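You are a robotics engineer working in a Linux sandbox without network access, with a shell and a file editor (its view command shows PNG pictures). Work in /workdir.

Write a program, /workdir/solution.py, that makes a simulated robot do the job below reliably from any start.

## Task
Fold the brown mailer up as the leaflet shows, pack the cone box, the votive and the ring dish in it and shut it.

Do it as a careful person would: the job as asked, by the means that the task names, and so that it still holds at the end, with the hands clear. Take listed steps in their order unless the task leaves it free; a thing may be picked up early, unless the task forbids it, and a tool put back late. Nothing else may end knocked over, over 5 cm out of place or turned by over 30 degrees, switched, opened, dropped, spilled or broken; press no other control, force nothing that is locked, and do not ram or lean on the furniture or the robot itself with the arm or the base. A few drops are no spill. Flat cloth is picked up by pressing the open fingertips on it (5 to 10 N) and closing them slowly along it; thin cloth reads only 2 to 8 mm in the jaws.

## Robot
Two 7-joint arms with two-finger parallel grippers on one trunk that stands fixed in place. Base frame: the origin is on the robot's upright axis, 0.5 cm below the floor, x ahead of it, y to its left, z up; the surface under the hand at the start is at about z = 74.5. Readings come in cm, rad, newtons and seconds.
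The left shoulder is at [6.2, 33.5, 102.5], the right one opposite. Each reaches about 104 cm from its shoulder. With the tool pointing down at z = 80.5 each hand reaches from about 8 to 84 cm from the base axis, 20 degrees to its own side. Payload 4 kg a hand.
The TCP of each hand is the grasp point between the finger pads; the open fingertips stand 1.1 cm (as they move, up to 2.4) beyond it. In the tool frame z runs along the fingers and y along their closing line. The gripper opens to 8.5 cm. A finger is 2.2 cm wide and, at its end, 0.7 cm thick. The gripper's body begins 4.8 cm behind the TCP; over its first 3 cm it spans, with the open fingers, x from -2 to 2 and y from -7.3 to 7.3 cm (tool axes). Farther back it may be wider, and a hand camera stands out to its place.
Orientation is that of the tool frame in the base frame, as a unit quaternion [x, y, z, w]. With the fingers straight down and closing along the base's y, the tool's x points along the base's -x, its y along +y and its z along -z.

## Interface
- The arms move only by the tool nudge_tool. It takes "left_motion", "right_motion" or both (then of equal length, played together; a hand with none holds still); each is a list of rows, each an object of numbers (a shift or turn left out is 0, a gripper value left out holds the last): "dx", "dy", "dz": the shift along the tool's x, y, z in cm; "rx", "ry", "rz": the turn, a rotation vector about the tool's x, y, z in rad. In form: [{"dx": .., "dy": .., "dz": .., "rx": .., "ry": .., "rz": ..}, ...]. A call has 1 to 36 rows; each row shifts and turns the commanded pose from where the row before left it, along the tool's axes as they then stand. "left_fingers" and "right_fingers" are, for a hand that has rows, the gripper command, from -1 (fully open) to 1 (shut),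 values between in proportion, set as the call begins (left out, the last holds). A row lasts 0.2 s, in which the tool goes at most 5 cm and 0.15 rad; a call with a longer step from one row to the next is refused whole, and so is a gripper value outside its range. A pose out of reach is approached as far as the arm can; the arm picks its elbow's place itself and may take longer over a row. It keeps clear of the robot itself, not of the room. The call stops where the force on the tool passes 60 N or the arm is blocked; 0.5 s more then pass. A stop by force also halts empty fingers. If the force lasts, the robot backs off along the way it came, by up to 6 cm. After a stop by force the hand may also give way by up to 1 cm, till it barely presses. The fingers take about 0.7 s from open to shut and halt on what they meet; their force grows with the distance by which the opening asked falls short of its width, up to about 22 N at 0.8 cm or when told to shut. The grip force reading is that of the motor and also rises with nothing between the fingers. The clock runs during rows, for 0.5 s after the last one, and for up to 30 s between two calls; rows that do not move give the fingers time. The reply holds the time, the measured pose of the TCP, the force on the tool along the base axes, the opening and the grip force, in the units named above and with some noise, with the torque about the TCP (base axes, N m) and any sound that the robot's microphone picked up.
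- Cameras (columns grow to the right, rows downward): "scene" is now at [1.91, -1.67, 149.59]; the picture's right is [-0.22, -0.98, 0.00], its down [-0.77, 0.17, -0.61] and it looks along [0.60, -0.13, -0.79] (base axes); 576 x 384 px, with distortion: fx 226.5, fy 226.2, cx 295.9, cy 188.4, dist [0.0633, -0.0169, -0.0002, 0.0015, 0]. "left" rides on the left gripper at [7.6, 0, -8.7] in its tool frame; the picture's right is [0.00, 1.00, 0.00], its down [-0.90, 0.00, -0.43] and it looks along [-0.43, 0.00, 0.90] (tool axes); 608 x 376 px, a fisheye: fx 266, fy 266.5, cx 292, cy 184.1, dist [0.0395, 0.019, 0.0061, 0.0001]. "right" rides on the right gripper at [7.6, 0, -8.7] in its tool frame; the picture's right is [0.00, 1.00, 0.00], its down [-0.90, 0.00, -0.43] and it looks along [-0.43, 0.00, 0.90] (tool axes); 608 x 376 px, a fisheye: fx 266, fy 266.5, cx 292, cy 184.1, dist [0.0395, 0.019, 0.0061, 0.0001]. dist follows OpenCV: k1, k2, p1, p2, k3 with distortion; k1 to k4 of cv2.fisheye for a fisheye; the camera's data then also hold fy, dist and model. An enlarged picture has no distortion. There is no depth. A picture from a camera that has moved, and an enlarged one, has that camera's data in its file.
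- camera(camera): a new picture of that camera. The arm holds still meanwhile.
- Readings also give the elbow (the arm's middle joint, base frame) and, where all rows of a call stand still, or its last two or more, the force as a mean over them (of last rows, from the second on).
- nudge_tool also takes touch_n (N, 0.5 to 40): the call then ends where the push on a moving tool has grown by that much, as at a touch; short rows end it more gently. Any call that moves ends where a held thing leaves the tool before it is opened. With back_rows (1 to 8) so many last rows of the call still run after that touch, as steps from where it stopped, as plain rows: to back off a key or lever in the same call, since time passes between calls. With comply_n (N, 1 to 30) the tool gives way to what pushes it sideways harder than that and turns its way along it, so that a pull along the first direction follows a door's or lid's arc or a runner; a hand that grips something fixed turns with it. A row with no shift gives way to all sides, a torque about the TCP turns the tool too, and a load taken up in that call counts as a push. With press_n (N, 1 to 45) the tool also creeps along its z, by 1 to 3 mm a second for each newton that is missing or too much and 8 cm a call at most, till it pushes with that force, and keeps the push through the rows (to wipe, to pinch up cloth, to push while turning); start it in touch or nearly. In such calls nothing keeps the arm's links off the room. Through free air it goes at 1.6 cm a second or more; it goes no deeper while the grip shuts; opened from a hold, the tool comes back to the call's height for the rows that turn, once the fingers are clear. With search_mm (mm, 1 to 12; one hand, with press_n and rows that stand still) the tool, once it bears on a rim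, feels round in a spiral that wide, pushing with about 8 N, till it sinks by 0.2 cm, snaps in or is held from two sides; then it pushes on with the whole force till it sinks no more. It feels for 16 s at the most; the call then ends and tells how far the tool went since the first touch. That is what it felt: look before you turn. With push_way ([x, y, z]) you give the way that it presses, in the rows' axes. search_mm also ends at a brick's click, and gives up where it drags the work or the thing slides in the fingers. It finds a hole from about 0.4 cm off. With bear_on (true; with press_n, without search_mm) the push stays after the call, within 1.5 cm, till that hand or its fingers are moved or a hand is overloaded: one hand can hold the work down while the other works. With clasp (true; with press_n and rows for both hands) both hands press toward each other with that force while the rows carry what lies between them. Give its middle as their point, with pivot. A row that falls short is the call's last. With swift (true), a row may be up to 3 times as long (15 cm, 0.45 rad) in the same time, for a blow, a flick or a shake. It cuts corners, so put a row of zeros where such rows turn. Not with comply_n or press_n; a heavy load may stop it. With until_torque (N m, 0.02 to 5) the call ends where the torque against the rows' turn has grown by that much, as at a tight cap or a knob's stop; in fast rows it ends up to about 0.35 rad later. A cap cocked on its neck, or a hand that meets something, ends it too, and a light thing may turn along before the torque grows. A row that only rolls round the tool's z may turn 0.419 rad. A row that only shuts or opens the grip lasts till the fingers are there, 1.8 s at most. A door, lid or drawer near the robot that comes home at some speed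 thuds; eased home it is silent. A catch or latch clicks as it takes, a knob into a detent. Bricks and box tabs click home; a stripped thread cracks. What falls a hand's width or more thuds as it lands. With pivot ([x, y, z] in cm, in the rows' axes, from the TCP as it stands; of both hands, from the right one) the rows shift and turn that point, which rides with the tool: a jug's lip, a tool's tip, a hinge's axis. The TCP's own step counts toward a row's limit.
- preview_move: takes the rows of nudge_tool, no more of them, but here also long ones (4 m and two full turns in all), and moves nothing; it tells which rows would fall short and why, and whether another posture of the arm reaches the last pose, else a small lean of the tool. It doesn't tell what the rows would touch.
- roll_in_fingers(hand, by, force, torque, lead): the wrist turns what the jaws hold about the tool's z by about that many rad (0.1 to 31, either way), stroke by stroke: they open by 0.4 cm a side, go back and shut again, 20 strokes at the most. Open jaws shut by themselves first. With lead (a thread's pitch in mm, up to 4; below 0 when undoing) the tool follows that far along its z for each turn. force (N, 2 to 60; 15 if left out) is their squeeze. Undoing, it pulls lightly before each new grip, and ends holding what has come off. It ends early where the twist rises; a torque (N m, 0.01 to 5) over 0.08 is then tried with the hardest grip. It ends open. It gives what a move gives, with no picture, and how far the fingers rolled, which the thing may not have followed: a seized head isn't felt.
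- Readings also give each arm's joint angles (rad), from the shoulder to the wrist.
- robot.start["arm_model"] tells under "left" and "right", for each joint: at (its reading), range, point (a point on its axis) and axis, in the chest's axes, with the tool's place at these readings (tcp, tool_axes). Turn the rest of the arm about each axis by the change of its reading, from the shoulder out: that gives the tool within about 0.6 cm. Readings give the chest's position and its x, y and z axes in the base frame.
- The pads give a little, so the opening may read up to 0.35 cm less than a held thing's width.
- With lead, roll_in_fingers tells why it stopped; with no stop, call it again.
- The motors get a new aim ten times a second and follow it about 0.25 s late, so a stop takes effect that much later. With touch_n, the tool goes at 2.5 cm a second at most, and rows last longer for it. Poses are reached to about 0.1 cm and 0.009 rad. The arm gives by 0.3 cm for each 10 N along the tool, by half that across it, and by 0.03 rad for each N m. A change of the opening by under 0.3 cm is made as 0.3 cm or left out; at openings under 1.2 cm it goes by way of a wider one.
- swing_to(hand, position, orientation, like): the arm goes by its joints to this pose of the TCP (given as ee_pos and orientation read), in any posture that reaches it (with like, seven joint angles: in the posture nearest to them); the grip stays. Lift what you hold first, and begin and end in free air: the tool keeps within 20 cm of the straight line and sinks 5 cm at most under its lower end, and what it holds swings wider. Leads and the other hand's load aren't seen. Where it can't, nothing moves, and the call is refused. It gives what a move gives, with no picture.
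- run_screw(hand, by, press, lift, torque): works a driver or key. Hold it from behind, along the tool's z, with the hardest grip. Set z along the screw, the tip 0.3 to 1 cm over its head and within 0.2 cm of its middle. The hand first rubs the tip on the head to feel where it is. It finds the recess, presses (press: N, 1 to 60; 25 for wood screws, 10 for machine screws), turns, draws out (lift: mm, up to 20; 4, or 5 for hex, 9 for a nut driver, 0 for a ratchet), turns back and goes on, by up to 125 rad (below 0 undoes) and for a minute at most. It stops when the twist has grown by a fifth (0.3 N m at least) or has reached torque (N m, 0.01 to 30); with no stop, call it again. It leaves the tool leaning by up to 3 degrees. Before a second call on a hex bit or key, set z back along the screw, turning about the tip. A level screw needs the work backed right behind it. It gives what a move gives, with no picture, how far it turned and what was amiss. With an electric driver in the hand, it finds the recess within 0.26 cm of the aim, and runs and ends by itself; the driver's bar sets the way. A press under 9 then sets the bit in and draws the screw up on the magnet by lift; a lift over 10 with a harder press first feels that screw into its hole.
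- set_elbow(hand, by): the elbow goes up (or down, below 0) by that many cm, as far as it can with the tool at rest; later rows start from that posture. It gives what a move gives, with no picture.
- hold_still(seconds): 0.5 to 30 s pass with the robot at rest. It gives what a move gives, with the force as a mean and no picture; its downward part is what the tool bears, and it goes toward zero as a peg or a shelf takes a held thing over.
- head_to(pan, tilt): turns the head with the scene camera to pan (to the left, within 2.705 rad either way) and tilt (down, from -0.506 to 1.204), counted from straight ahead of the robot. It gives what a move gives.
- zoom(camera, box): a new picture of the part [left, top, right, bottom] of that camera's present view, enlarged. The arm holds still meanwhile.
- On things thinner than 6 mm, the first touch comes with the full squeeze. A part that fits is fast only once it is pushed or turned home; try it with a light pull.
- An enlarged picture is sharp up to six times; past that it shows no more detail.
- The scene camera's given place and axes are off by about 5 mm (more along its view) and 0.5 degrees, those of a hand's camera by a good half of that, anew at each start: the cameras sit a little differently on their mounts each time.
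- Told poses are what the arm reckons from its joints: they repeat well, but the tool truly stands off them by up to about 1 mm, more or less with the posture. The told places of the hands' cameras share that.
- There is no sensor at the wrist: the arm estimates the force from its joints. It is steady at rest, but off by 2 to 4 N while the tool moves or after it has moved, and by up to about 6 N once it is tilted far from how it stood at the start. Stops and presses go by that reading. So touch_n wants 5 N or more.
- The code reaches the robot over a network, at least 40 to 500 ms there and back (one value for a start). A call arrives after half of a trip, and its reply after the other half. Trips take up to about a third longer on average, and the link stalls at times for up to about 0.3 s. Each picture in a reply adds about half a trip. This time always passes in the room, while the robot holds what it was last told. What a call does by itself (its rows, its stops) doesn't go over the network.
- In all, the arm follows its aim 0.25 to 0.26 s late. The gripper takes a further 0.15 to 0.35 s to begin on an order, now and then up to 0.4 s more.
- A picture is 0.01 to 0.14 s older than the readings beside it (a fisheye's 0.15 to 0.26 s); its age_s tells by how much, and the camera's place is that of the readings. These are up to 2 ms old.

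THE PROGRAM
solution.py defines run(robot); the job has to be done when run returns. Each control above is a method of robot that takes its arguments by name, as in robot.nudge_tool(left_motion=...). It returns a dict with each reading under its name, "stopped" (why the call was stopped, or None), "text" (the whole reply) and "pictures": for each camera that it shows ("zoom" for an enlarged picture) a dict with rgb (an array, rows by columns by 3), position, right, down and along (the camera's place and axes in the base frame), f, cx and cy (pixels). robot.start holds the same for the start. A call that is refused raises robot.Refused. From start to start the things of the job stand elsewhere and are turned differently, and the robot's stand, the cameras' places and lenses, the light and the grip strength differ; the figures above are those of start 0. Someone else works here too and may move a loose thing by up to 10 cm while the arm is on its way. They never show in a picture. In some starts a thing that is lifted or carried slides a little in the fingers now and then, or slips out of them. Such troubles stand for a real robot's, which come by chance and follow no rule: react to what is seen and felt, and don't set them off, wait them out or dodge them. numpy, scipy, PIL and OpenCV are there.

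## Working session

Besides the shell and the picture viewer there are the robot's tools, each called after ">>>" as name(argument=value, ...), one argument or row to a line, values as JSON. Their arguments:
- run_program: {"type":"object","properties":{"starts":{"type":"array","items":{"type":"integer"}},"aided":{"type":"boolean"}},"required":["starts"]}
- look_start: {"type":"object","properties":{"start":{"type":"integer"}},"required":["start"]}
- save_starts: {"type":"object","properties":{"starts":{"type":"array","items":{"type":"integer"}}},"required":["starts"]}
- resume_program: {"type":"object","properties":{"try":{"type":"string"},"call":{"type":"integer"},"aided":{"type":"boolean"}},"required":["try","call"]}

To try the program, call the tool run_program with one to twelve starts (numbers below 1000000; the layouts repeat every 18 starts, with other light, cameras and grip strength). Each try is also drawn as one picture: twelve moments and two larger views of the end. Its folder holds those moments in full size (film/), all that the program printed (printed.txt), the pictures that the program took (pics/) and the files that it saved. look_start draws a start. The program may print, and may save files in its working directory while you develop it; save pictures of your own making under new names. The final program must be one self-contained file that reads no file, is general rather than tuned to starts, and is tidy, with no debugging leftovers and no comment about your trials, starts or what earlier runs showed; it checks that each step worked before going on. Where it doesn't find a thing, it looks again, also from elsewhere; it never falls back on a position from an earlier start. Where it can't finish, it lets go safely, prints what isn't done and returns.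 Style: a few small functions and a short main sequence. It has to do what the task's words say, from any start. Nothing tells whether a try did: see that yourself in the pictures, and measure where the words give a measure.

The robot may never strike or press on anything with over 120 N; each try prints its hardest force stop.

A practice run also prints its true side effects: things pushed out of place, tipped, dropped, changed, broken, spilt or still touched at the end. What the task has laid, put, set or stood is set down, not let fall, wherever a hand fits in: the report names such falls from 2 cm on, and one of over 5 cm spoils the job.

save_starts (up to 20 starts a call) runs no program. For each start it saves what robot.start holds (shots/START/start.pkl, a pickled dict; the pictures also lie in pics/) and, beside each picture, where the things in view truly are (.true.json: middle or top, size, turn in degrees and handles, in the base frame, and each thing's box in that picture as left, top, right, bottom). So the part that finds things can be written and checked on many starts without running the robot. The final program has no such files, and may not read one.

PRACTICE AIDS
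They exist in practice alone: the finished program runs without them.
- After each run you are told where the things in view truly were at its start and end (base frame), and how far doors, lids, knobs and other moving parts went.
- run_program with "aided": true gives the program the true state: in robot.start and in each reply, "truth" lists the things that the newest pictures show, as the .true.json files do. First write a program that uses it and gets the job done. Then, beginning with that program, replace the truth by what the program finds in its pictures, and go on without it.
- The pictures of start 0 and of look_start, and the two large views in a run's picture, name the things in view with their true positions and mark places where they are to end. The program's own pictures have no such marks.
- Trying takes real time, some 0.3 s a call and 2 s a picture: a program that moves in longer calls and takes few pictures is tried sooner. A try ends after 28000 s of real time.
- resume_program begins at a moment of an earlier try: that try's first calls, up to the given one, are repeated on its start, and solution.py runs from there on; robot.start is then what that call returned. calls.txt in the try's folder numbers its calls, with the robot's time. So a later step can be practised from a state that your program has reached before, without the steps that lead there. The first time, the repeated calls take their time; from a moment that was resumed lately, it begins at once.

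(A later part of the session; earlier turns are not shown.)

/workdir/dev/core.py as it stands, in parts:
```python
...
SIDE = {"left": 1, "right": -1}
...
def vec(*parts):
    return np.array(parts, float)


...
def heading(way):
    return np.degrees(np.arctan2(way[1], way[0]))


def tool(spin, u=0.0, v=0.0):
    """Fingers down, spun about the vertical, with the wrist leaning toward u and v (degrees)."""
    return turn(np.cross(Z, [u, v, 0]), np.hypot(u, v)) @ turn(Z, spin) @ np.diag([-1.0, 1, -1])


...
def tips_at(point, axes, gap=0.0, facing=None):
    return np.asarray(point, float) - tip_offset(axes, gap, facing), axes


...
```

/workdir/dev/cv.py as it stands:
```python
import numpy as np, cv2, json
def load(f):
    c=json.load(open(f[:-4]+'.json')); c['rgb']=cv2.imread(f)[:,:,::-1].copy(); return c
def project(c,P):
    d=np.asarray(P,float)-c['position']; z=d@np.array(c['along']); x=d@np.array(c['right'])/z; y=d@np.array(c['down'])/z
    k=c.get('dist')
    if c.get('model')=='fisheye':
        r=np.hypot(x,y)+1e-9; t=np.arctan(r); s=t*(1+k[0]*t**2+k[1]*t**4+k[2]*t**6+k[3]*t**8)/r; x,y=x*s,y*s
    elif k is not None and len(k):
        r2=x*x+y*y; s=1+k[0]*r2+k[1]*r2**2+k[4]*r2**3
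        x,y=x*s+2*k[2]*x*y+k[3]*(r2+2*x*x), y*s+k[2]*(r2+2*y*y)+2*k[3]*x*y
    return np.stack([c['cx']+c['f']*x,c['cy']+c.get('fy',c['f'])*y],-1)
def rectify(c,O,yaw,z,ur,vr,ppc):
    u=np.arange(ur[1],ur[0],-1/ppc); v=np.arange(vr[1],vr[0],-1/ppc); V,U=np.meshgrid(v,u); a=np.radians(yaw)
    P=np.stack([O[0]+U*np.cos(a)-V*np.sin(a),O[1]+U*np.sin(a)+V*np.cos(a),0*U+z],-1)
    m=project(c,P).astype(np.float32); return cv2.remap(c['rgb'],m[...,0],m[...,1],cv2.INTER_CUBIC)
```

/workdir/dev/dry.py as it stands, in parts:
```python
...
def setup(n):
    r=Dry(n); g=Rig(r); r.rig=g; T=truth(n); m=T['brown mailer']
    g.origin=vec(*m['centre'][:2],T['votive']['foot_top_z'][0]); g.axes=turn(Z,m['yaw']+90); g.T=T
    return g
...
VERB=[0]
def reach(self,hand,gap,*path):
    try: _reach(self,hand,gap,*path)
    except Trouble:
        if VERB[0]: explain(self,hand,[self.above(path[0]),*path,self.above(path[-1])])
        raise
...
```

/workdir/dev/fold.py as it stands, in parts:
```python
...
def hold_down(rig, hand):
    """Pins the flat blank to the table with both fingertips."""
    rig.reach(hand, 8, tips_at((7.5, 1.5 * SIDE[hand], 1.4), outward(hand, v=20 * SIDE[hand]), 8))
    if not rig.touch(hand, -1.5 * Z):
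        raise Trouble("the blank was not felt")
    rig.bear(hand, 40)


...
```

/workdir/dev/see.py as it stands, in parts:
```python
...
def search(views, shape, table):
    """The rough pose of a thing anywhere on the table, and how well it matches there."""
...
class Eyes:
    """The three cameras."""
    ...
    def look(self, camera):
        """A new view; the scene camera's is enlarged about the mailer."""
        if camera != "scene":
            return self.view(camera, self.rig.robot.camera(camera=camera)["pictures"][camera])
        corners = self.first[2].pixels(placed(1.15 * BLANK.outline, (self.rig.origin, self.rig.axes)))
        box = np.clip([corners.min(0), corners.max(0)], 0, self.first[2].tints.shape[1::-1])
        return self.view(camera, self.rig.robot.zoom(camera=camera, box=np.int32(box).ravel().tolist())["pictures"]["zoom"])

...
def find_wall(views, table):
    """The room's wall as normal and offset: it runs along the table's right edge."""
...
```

```bash
cd /workdir; for t in t1 t2 t3 t4 t5; do echo "--- $t"; cat dev/$t.py; done; cat tmp/d1.py tmp/d2.py tmp/g1.py; python3 tmp/g1.py
```

```text
--- t1
def trial(g):
    for hand in SIDE:
        other=OTHER[hand]
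        hold_down(g, other, 7.5, -1.5*SIDE[hand], 8, outward(other, v=-20*SIDE[hand]))
        if hand=='left': fold_front_wall(g,'left')
        fold_front_ear(g, hand)
        fold_back_ear(g,hand)
        pry_side(g,hand)
        let_go(g,other)
        if hand=='left': g.move('right',tips_at((5,-18,14),outward('right')))
        g.wait(0.5); true_frame(g)
    hold_wall(g,'left',-WALL_U,3,outward('left',v=15),(-1,0,0))
    raise_back_wall(g,'right')
    let_go(g,'left',3.5)
    hold_wall(g,'left',1.9,EAR_V,tool(0))
    let_go(g,'right',3.5)
    for hand in ('right','left'):
        roll_side(g,hand)
        let_go(g,OTHER[hand],3)
        press_side(g,OTHER[hand])
        clamp(g,hand)
    shot(g)
--- t2
def trial(g):
    g.wait(0.5); true_frame(g); g.travel=27; g.wall=(Y,-48)
    g.move('left',tips_at((-2,16,24),tool(0,u=-10)))
    hold_wall(g,'right',-WALL_U,-4,outward('right',v=-22))
    fold_flap(g,'left')
    shot(g,(0,0,10))
    fold_wing(g,'left')
    shot(g,(0,0,10))
--- t3
def trial(g):
    g.wait(0.5); true_frame(g); g.travel=21.5; g.wall=(Y,-51); g.ride('right')
    fold_wing(g,'left')
    shot(g,(0,0,10))
    let_go(g,'right',3)
    g.move('right',tips_at((-4,-14,22),outward("right",v=-5)))
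    hold_wall(g,'left',-WALL_U,4,outward('left',v=22))
    fold_wing(g,'right')
    shot(g,(0,0,10))
--- t4
def trial(g):
    g.wait(0.5); true_frame(g); g.travel=21.5; g.wall=(Y,-51)
    let_go(g,'left',3)
    g.move('left',tips_at((0,22,22),outward('left',v=22)))
    shut_lid(g,'right')
    shot(g,(0,0,5))
    for k in range(3): g.shift('right',-0.2*Z)
    g.wait(5)
    g.shift('right',1*Z,step=0.2)
    g.rise('right')
    g.wait(3)
    shot(g,(0,0,5))
--- t5
def trial(g):
    g.wait(0.5); true_frame(g); g.travel=21.5; g.wall=(Y,-51)
    p=g.pose('right')
    for d,t in ((0.3,25),(0.8,1),(1.3,1),(1.8,1),(1.8,6)):
        g.move('right',shifted(p,-d*Z),step=0.2)
        g.wait(t)
        g.move('right',shifted(p,1.0*Z),step=0.2)
        g.wait(1)
    g.rise('right')
    g.wait(30)
exec(open('/workdir/dev/dry.py').read())
log=print; VERB[0]=1
g=setup(0); g.origin[:2]=48.2,-16.3; g.travel=27; g.wall=(Y,-48)
g.reach('left',3,tips_at((-2,16,24),tool(0,u=-10)))
hold_wall(g,'right',-WALL_U,-4,outward('right',v=-22))
t=time.time()
fold_flap(g,'left'); fold_wing(g,'left'); print(g.robot.worst,time.time()-t)
let_go(g,'right',3)
g.move('right',tips_at((-4,-14,22),outward("right",v=-5)))
hold_wall(g,'left',-WALL_U,4,outward('left',v=22)); g.wall=(Y,-51)
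fold_wing(g,'right')
exec(open('/workdir/dev/dry.py').read())
log=print; VERB[0]=1
g=setup(0); g.origin[:2]=48.3,-16.2; g.axes=turn(Z,3); g.travel=21.5; g.wall=(Y,-51)
from_run(g,'058_start0')
fold_wing(g,'left')
exec(open('/workdir/dev/dry.py').read())
for n in range(18):
    g=setup(n); s=f"{n:2d} M {g.origin.round(0)} {heading(g.axes[:,0]):4.0f} |"
    for k,h in (('cone box','right'),('ring dish','right'),('votive','left')):
        t=g.T[k]; c=vec(*t['centre']); p=g.axes.T@(c-g.origin); sh=vec(6.2,33.5*SIDE[h],0)
        s+=f" xy({c[0]:3.0f},{c[1]:3.0f}) uv({p[0]:3.0f},{p[1]:3.0f}) d{np.hypot(*(c-sh)[:2]):3.0f}"+(f" yaw{(t['yaw']+90)%180-90:4.0f}" if k=='cone box' else '')+' |'
    print(s)
g=setup(0); print({k:(v.get('size'),(g.axes.T@(vec(*v['centre'])-g.origin)).round(0).tolist()) for k,v in g.T.items() if 'centre' in v and 'mailer' not in k})
 0 M [ 47. -16.  74.]    4 | xy( 61,-36) uv( 13,-21) d 55 yaw  60 | xy( 71,-34) uv( 23,-20) d 65 | xy( 53, 11) uv(  8, 26) d 52 |
 1 M [ 36. -20.  74.]  -38 | xy( 62,-47) uv( 37, -5) d 58 yaw -87 | xy( 40,-49) uv( 21,-21) d 37 | xy( 62, -8) uv( 13, 25) d 70 |
 2 M [ 40. -21.  73.]   -7 | xy( 56,-46) uv( 19,-23) d 51 yaw -53 | xy( 70,-42) uv( 33,-17) d 65 | xy( 68,  9) uv( 24, 33) d 66 |
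 3 M [48. -6. 75.]   13 | xy( 65,-31) uv( 12,-28) d 59 yaw  89 | xy( 73,-26) uv( 20,-25) d 67 | xy( 73, 18) uv( 31, 18) d 69 |
 4 M [ 46. -16.  74.]  -17 | xy( 51,-48) uv( 15,-29) d 48 yaw -43 | xy( 65,-43) uv( 26,-20) d 59 | xy( 70, -3) uv( 20, 20) d 74 |
 5 M [ 45. -10.  74.]  -13 | xy( 42,-38) uv(  3,-29) d 36 yaw  33 | xy( 72,-36) uv( 32,-20) d 65 | xy( 74,  4) uv( 25, 20) d 74 |
 6 M [ 40. -19.  74.]    2 | xy( 51,-41) uv( 10,-22) d 45 yaw -81 | xy( 60,-39) uv( 19,-20) d 54 | xy( 56,  5) uv( 18, 24) d 58 |
 7 M [ 47. -19.  74.]   -5 | xy( 54,-48) uv(  9,-28) d 50 yaw   7 | xy( 65,-42) uv( 20,-21) d 59 | xy( 71,  9) uv( 21, 30) d 69 |
 8 M [33. -9. 73.]  -16 | xy( 55,-35) uv( 28,-19) d 49 yaw -14 | xy( 45,-40) uv( 20,-26) d 39 | xy( 57,  6) uv( 18, 21) d 58 |
 9 M [43. -7. 74.]  -32 | xy( 41,-32) uv( 12,-22) d 35 yaw  61 | xy( 74,-32) uv( 39, -5) d 67 | xy( 67,  8) uv( 12, 26) d 66 |
10 M [55. 20. 73.]   19 | xy( 77,  6) uv( 16,-20) d 81 yaw  61 | xy( 89, 14) uv( 30,-17) d 96 | xy( 58, 50) uv( 12, 28) d 54 |
11 M [43. -7. 75.]   23 | xy( 65,-31) uv( 11,-30) d 59 yaw  73 | xy( 76,-15) uv( 27,-19) d 73 | xy( 56, 24) uv( 24, 24) d 51 |
12 M [56.  2. 73.]   17 | xy( 82,-19) uv( 18,-27) d 77 yaw -46 | xy( 57,-32) uv( -9,-32) d 50 | xy( 70, 29) uv( 22, 22) d 64 |
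13 M [56.  2. 74.]   -7 | xy( 63,-28) uv( 11,-29) d 57 yaw  76 | xy( 72,-24) uv( 19,-23) d 67 | xy( 73, 19) uv( 15, 19) d 68 |
14 M [ 51. -19.  74.]  -35 | xy( 48,-44) uv( 13,-23) d 44 yaw -47 | xy( 59,-47) uv( 23,-19) d 54 | xy( 74, -0) uv(  8, 29) d 76 |
15 M [ 52. -12.  74.]   16 | xy( 54,-42) uv( -6,-30) d 49 yaw  21 | xy( 72,-36) uv( 12,-29) d 66 | xy( 73, 12) uv( 27, 17) d 70 |
16 M [ 38. -25.  74.]   28 | xy( 36,-50) uv(-14,-21) d 34 yaw  48 | xy( 62,-43) uv( 13,-27) d 57 | xy( 51,  3) uv( 24, 18) d 54 |
17 M [ 44. -16.  75.]  -29 | xy( 47,-42) uv( 15,-21) d 41 yaw -60 | xy( 62,-43) uv( 29,-15) d 57 | xy( 71,  5) uv( 14, 31) d 71 |
{'cone box': ([7.0, 4.0, 2.0], [13.0, -21.0, 1.0]), 'votive': ([5.4, 5.4, 2.2], [8.0, 26.0, 1.0]), 'ring dish': ([6.2, 5.4, 1.8], [23.0, -20.0, 1.0]), 'drain pin': ([1.0, 1.0, 4.0], [8.0, 35.0, 3.0]), 'pin block': ([4.0, 14.0, 2.2], [3.0, 35.0, 1.0]), 'planter core': ([3.6, 3.6, 4.4], [2.0, 42.0, 2.0])}
```

View /workdir/start0/pics/000_scene.png

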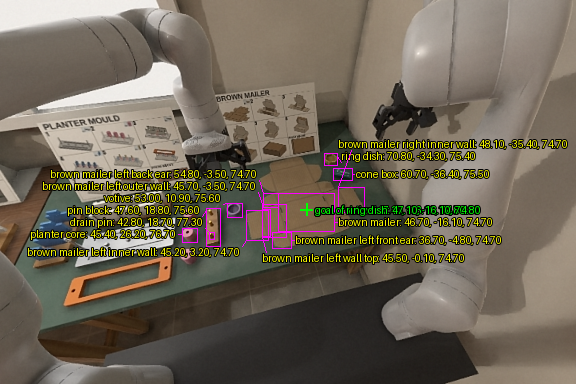

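```bash
cd /workdir && cat dev/top.py tmp/v1.py; python3 - <<'E'
import pickle,json
s=pickle.load(open('shots/3/start.pkl','rb')); print([k for k in s]); print(s['text'][-400:])
d=json.load(open('shots/3/pics/000_scene.true.json')); d=d if isinstance(d,list) else d['things']
for t in d:
    if t['name'] in('brown mailer','cone box','votive','ring dish') or 'goal' in t['name']: print(t)
E
```

```text
import sys,pickle; sys.path.insert(0,'dev')
from cv import *
out=[]
for i in range(18):
    d=pickle.load(open(f'shots/{i}/start.pkl','rb'))
    T={t['name']:t for t in json.load(open(f'shots/{i}/pics/000_scene.true.json'))['things']}
    z=T['brown mailer']['foot_top_z'][0]; s=2.6
    im=rectify(d['pictures']['scene'],(0,0),0,z,(-5,105),(-70,55),s).copy()
    P=lambda x,y:(int((55-y)*s),int((105-x)*s))
    for y in (33.5,-33.5): cv2.circle(im,P(6.2,y),int(5*s),(255,0,0),1)
    cv2.circle(im,P(0,0),int(4*s),(255,0,0),1)
    for x in range(0,105,10):
        for y in range(-70,55,10): cv2.circle(im,P(x,y),1,(255,255,0),-1)
    cv2.putText(im,str(i),(5,20),0,0.7,(255,0,0),2); out.append(im)
cv2.imwrite('tmp/a.png',np.vstack([np.hstack(out[k:k+6]) for k in (0,6,12)])[:,:,::-1])
exec(open('/workdir/dev/dry.py').read())
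sys.path.insert(0,'/workdir/dev'); from cv import rectify
out=[]
for n in range(18):
    g=setup(n); e=Eyes(g); t=time.time()
    pose,sc=search(e.first,BLANK,74.5); err=lambda p:f"{(p[0]-g.origin)} {heading(p[1][:,0])-heading(g.axes[:,0]):5.1f}"
    t1=time.time()-t
    p2,c=e.fit(e.first,BLANK,pose,3); w=find_wall(e.first,p2[0][2])
    print(n,'%.2f'%sc,err(pose),'|',err(p2),c,'wall',round(heading(w[0])-90),round(w[1],1),'dist',round(g.origin@w[0]-w[1]),'t %.1f %.1f'%(t1,time.time()-t))
    s=2.0; im=rectify(g.robot.start['pictures']['scene'],(0,0),0,g.origin[2],(5,105),(-75,25),s).copy(); P=lambda p:(int((25-p[1])*s),int((105-p[0])*s))
    d=np.cross(w[0],Z); cv2.line(im,P(w[0]*w[1]-d*50),P(w[0]*w[1]+d*150),(255,0,0),1); out.append(im)
cv2.imwrite('/workdir/tmp/a.png',np.vstack([np.hstack(out[k:k+6]) for k in (0,6,12)])[:,:,::-1])
['stopped', 'text', 'time_s', 'left_ee_pos', 'left_orientation', 'left_contact_force', 'left_torque', 'left_gripper_width', 'left_grasp_force', 'left_joint angles', 'left_elbow', 'right_ee_pos', 'right_orientation', 'right_contact_force', 'right_torque', 'right_gripper_width', 'right_grasp_force', 'right_joint angles', 'right_elbow', 'chest position', 'chest axes', 'head pan, tilt', 'pictures', 'arm_model']
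ientation: [-0.001, 1.0, 0.0, 0.001]
right_contact_force: [0.0, 0.0, 0.0]
right_torque: [0.0, 0.0, 0.0]
right_gripper_width: 8.53
right_grasp_force: 0.2
right_joint angles: [0.635, 0.531, 1.178, 1.524, -0.492, 1.417, -2.571]
right_elbow: [24.09, -20.83, 138.5]
chest position: [-0.0, -0.0, 102.47]
chest axes: [[1.0, 0.0001, 0.0], [-0.0001, 1.0, 0.0], [0.0, 0.0, 1.0]]
head pan, tilt: [-0.129, 0.934]
{'name': 'brown mailer', 'centre': [47.5, -6.5, 75.1], 'size': [19.1, 12.3, 0.3], 'yaw': -77.0, 'tilt': 0, 'foot_top_z': [74.9, 75.2], 'box': [261, 187, 324, 231]}
{'name': 'cone box', 'centre': [65.1, -30.7, 75.9], 'size': [7.0, 4.0, 2.0], 'yaw': -91.0, 'tilt': 0, 'foot_top_z': [74.9, 76.9], 'box': [336, 157, 357, 169]}
{'name': 'votive', 'centre': [73.3, 18.2, 76.0], 'size': [5.4, 5.4, 2.2], 'yaw': 12.0, 'tilt': 0, 'foot_top_z': [74.9, 77.1], 'box': [215, 152, 231, 166]}
{'name': 'ring dish', 'centre': [73.1, -26.3, 75.8], 'size': [6.2, 5.4, 1.8], 'yaw': 15.0, 'tilt': 0, 'foot_top_z': [74.9, 76.7], 'box': [324, 144, 339, 157]}
```

```bash
cd /workdir && cat > tmp/v2.py <<'E'
exec(open('/workdir/dev/dry.py').read())
sys.path.insert(0,'/workdir/dev'); from cv import rectify
out=[]
for n in range(18):
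    g=setup(n); e=Eyes(g); s=f'{n:2d}'; t=time.time()
    for sh in (CONE_BOX,VOTIVE,RING_DISH):
        pose,sc=search(e.first,sh,g.origin[2]); T=g.T[sh.name]
        p2,c=e.fit(e.first,sh,pose)
        f=lambda p:f"{np.linalg.norm((p[0]-T['centre'])[:2]):4.1f} {(heading(p[1][:,0])-T['yaw']-(90 if sh is CONE_BOX else 0)+sh.symmetry/2)%sh.symmetry-sh.symmetry/2:3.0f}"
        s+=f" | {sc:.2f} {f(pose)} > {f(p2)} n{c:3d}"
    print(s,'%.1f'%(time.time()-t))
    im=rectify(g.robot.start['pictures']['scene'],g.origin[:2],heading(g.axes[:,0]),g.origin[2],(-20,55),(-45,45),3.4).copy()
    cv2.putText(im,str(n),(5,20),0,0.7,(255,0,0),2); out.append(im)
cv2.imwrite('/workdir/tmp/a.png',np.vstack([np.hstack(out[k:k+6]) for k in (0,6,12)])[:,:,::-1])
E
cat dev/cv.py | head -40; python3 tmp/v2.py
```

```text
import numpy as np, cv2, json
def load(f):
    c=json.load(open(f[:-4]+'.json')); c['rgb']=cv2.imread(f)[:,:,::-1].copy(); return c
def project(c,P):
    d=np.asarray(P,float)-c['position']; z=d@np.array(c['along']); x=d@np.array(c['right'])/z; y=d@np.array(c['down'])/z
    k=c.get('dist')
    if c.get('model')=='fisheye':
        r=np.hypot(x,y)+1e-9; t=np.arctan(r); s=t*(1+k[0]*t**2+k[1]*t**4+k[2]*t**6+k[3]*t**8)/r; x,y=x*s,y*s
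    elif k is not None and len(k):
        r2=x*x+y*y; s=1+k[0]*r2+k[1]*r2**2+k[4]*r2**3
        x,y=x*s+2*k[2]*x*y+k[3]*(r2+2*x*x), y*s+k[2]*(r2+2*y*y)+2*k[3]*x*y
    return np.stack([c['cx']+c['f']*x,c['cy']+c.get('fy',c['f'])*y],-1)
def rectify(c,O,yaw,z,ur,vr,ppc):
    u=np.arange(ur[1],ur[0],-1/ppc); v=np.arange(vr[1],vr[0],-1/ppc); V,U=np.meshgrid(v,u); a=np.radians(yaw)
    P=np.stack([O[0]+U*np.cos(a)-V*np.sin(a),O[1]+U*np.sin(a)+V*np.cos(a),0*U+z],-1)
    m=project(c,P).astype(np.float32); return cv2.remap(c['rgb'],m[...,0],m[...,1],cv2.INTER_CUBIC)
 0 | 0.70  0.4   6 >  0.2   0 n 90 | 0.98  0.6   3 >  0.0   3 n 27 | 0.99  0.3  13 >  0.2   3 n 39 0.8
 1 | 0.81  0.8   3 >  0.5   2 n 52 | 0.99  0.6   3 >  0.7   3 n 41 | 0.98  0.7  18 >  0.7   3 n 29 0.7
 2 | 0.70  0.3  -1 >  0.3   0 n 80 | 0.90  1.0   4 >  1.1   4 n 24 | 0.99  0.8   6 >  0.7   0 n 34 0.6
 3 | 0.79  0.2   4 >  0.2   6 n 30 | 0.94  0.6   1 >  0.2   1 n 21 | 0.95  0.3 -15 >  0.9  -6 n 36 0.7
 4 | 0.74  0.3  -2 >  0.3  -1 n 86 | 0.95  0.5   0 >  0.5  -0 n 27 | 0.98  0.2 -10 >  0.6   1 n 43 0.7
 5 | 0.85  0.8   3 >  0.3   0 n 76 | 0.93  0.4   6 >  0.3   6 n 25 | 0.96  0.7   1 >  0.6  -0 n 47 0.7
 6 | 0.69  0.5  -3 >  0.3   1 n 82 | 0.98  0.2   2 >  0.3   2 n 22 | 0.99  0.6  11 >  0.5   1 n 56 0.7
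 7 | 0.77  0.3 -10 >  0.3   0 n 59 | 0.92  0.2  -5 >  0.6  -5 n 25 | 0.99  0.6  -5 >  0.4  -0 n 36 0.7
 8 | 0.81  0.4   8 >  0.1   0 n 86 | 0.97  0.6  -1 >  0.2  -1 n 28 | 0.99  0.2  -3 >  0.0   0 n 60 0.7
 9 | 0.73  0.4   2 >  0.4   2 n 51 | 0.94  0.3  -4 >  0.7  -4 n 25 | 0.97  0.2  -7 >  0.5   0 n 37 0.7
10 | 0.70  0.9  -7 >  0.7  -0 n 35 | 1.00  0.2   6 >  0.4   6 n 26 | 0.92  0.2 -11 >  0.7   3 n 15 0.7
11 | 0.70  1.0 -19 >  0.4   0 n 69 | 0.98  0.3  -2 >  0.3  -2 n 28 | 0.98  0.4  15 >  0.7   1 n 31 0.7
12 | 0.77  0.5  -2 >  0.4   0 n 50 | 0.92  0.8  -1 >  0.7  -1 n 27 | 1.00  0.1   7 >  0.1   0 n 40 0.7
13 | 0.78  0.3  -4 >  0.2  -0 n 41 | 0.88  0.4  -4 >  0.5  -4 n 25 | 0.98  0.5 -24 >  0.4  -5 n 26 0.7
14 | 0.66  0.6   2 >  0.5  -0 n 55 | 0.92  0.2  -7 >  0.3  -7 n 15 | 0.99  0.4 -10 >  0.6   0 n 38 0.7
15 | 0.69  0.5  -3 >  0.3   0 n 60 | 0.91  0.7  -7 >  0.9  -7 n 24 | 0.97  0.5  12 >  0.6   3 n 34 0.7
16 | 0.76  0.2  -3 >  0.1   0 n 32 | 0.98  0.4   4 >  0.3   4 n 16 | 1.00  0.7  12 >  0.5  -1 n 52 0.7
17 | 0.76  0.4   3 >  0.2  -1 n 70 | 0.87  0.5  -4 >  0.7  -4 n 24 | 0.98  0.3 -15 >  0.3   1 n 48 0.7
```

View /workdir/tmp/a.png

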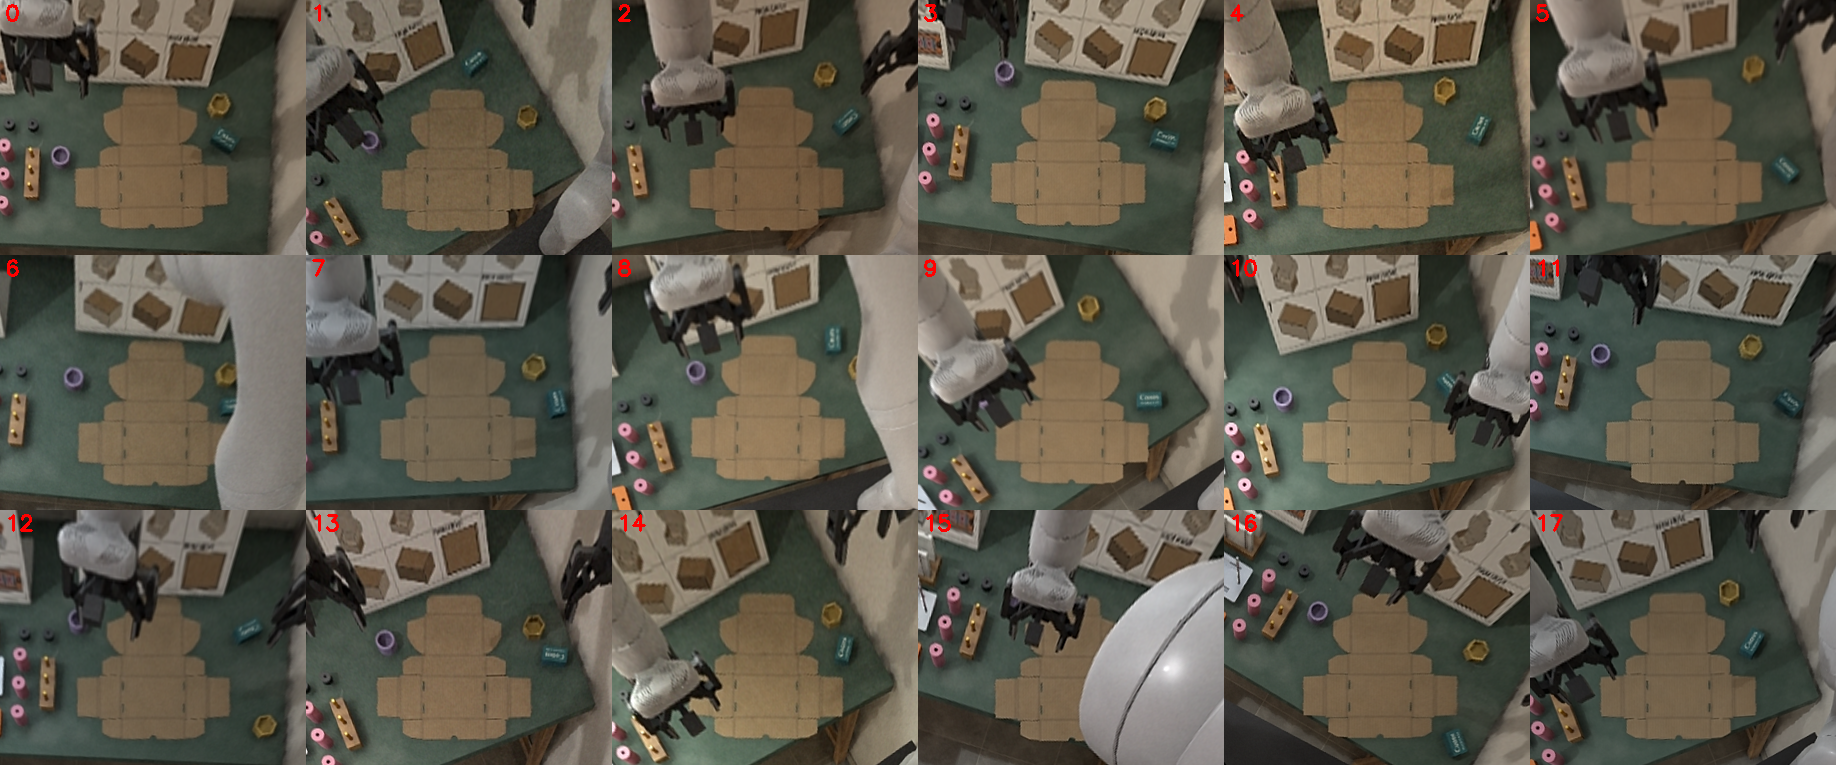

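```bash
cd /workdir && cat > dev/t6.py <<'E'
def trial(g):
    true=(g.origin.copy(),g.axes.copy())
    def err(tag,p,c=0): log(tag,(p[0]-true[0])@true[1],'%.2f'%(heading(p[1][:,0])-heading(true[1][:,0])),c)
    e=Eyes(g)
    pose,sc=search(e.first,BLANK,74.5)
    pose,c=e.fit(e.first,BLANK,pose,3); g.origin,g.axes=pose; err('first',pose,c)
    g.wall=find_wall(e.first,g.origin[2]); log('wall',g.wall); g.travel=18
    V={}
    for k in (-90,0,90):
        for h in SIDE:
            g.reach(h,0,tips_at((5,13*SIDE[h],18),tool(180+k*SIDE[h],v=10*SIDE[h])))
        V[k]=[e.look(c) for c in CAMERAS]
    for name,vs in (('f+90',e.first+V[90]),('f+0+90',e.first+V[0]+V[90]),('f-90+90',e.first+V[-90]+V[90]),('-90+90',V[-90]+V[90]),('all',e.first+V[0]+V[90]+V[-90])):
        e.mounts*=0; p,c=e.fit(vs,BLANK,pose,1,1); err(name,p,c)
    log(e.mounts*[1,1,1,57,57,57])
    for v in V[90]+V[0]: err(' '+v.camera,*e.fit([v],BLANK,p))
    g.origin,g.axes=p; g.travel=11
    hold_down(g,'right')
E
cat > tmp/d3.py <<'E'
exec(open('/workdir/dev/dry.py').read())
VERB[0]=0
for n in range(18):
    g=setup(n); e=Eyes(g); g.wall=find_wall(e.first,g.origin[2]); g.travel=18; R=[]
    def log(*a): R.append(a[0][8:]+'/%d'%a[1])
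    t=time.time()
    try:
        for k in (-90,0,90):
            for h in SIDE: g.reach(h,0,tips_at((5,13*SIDE[h],18),tool(180+k*SIDE[h],v=10*SIDE[h])))
        g.travel=11; hold_down(g,'right')
    except Trouble as x: R.append(str(x))
    print(n,[g.axes.T@(vec(*g.robot.start[h+'_ee_pos'])-g.origin) for h in SIDE],*R,'%.1f'%(time.time()-t))
E
python3 tmp/d3.py
```

```text
0 [array([ 0.33, 23.28, 30.23]), array([ -2.13, -25.19,  33.19])] 7.0/1 3.4/3 7.0/1 7.0/1 7.0/1 7.0/1 7.0/1 0.7
1 [array([-8.63, 12.82, 34.11]), array([ 20.11, -20.39,  29.16])] 7.0/1 3.3/2 7.0/1 6.0/1 7.0/1 6.0/1 3.8/1 0.6
2 [array([-4.56, 19.11, 28.39]), array([  7.95, -19.88,  23.95])] 7.0/1 4.5/3 7.0/1 7.0/1 7.0/1 7.0/1 7.0/1 0.6
3 [array([ 9.3 , 21.82, 27.43]), array([ -3.85, -30.46,  27.55])] 7.0/2 4.7/3 7.0/1 7.0/1 7.0/1 7.0/1 7.0/1 0.6
4 [array([-12.22,  13.07,  28.43]), array([  9.18, -23.61,  34.15])] 7.0/1 7.0/2 7.0/1 7.0/1 7.0/1 7.0/1 7.0/1 0.6
5 [array([-9.79,  9.23, 31.86]), array([ 12.16, -24.02,  23.91])] 7.0/1 7.0/3 7.0/1 7.0/1 7.0/1 7.0/1 7.0/1 0.7
6 [array([15.39, 18.64, 33.44]), array([ -3.14, -20.17,  29.93])] 7.0/2 1.8/2 7.0/1 6.6/1 7.0/1 1.9/1 -0.7/1 the right arm has no room for its next move 0.7
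7 [array([-11.77,  21.64,  31.96]), array([  7.06, -26.38,  28.2 ])] 7.0/1 3.3/2 7.0/1 7.0/1 7.0/1 7.0/1 7.0/1 0.7
8 [array([ 1.91,  8.85, 31.8 ]), array([ 11.47, -29.21,  24.09])] 5.6/1 5.0/4 7.0/1 7.0/1 7.0/1 7.0/1 6.9/1 0.7
9 [array([-10.32,   5.44,  30.23]), array([ 22.03, -21.41,  33.52])] 7.0/1 4.4/3 7.0/1 7.0/1 7.0/1 7.0/1 7.0/1 0.7
10 [array([ 6.22, 29.62, 30.69]), array([-16.49, -18.99,  24.92])] 7.0/2 -2.0/3 the right arm has no room for its next move 0.2
11 [array([ 8.86, 21.27, 30.49]), array([ -1.76, -17.57,  31.8 ])] 7.0/2 4.7/2 7.0/1 7.0/1 7.0/1 7.0/1 7.0/1 0.7
12 [array([-8.06, 13.93, 32.15]), array([-11.87, -19.4 ,  31.51])] 7.0/2 4.5/2 7.0/1 7.0/1 7.0/1 7.0/1 7.0/1 0.7
13 [array([-7.27, 17.42, 29.73]), array([ -4.69, -29.31,  29.46])] 7.0/2 3.2/2 7.0/1 7.0/1 7.0/1 7.0/1 7.0/1 0.7
14 [array([-22.15,   8.34,  27.7 ]), array([  9.62, -22.75,  28.29])] -20.0/3 the left arm has no room for its next move 0.1
15 [array([-1.82, 14.46, 23.95]), array([-23.4 , -14.26,  24.2 ])] 7.0/1 4.4/2 7.0/1 3.3/1 7.0/1 1.4/1 2.6/1 0.7
16 [array([ 8.65, 18.22, 33.04]), array([-10.35, -21.71,  24.17])] 7.0/2 3.7/2 7.0/1 7.0/1 7.0/1 7.0/1 7.0/1 0.7
17 [array([-14.4 ,  12.47,  28.54]), array([ 14.58, -21.29,  27.44])] 7.0/2 6.3/3 7.0/1 7.0/1 7.0/1 7.0/1 7.0/1 0.7
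```

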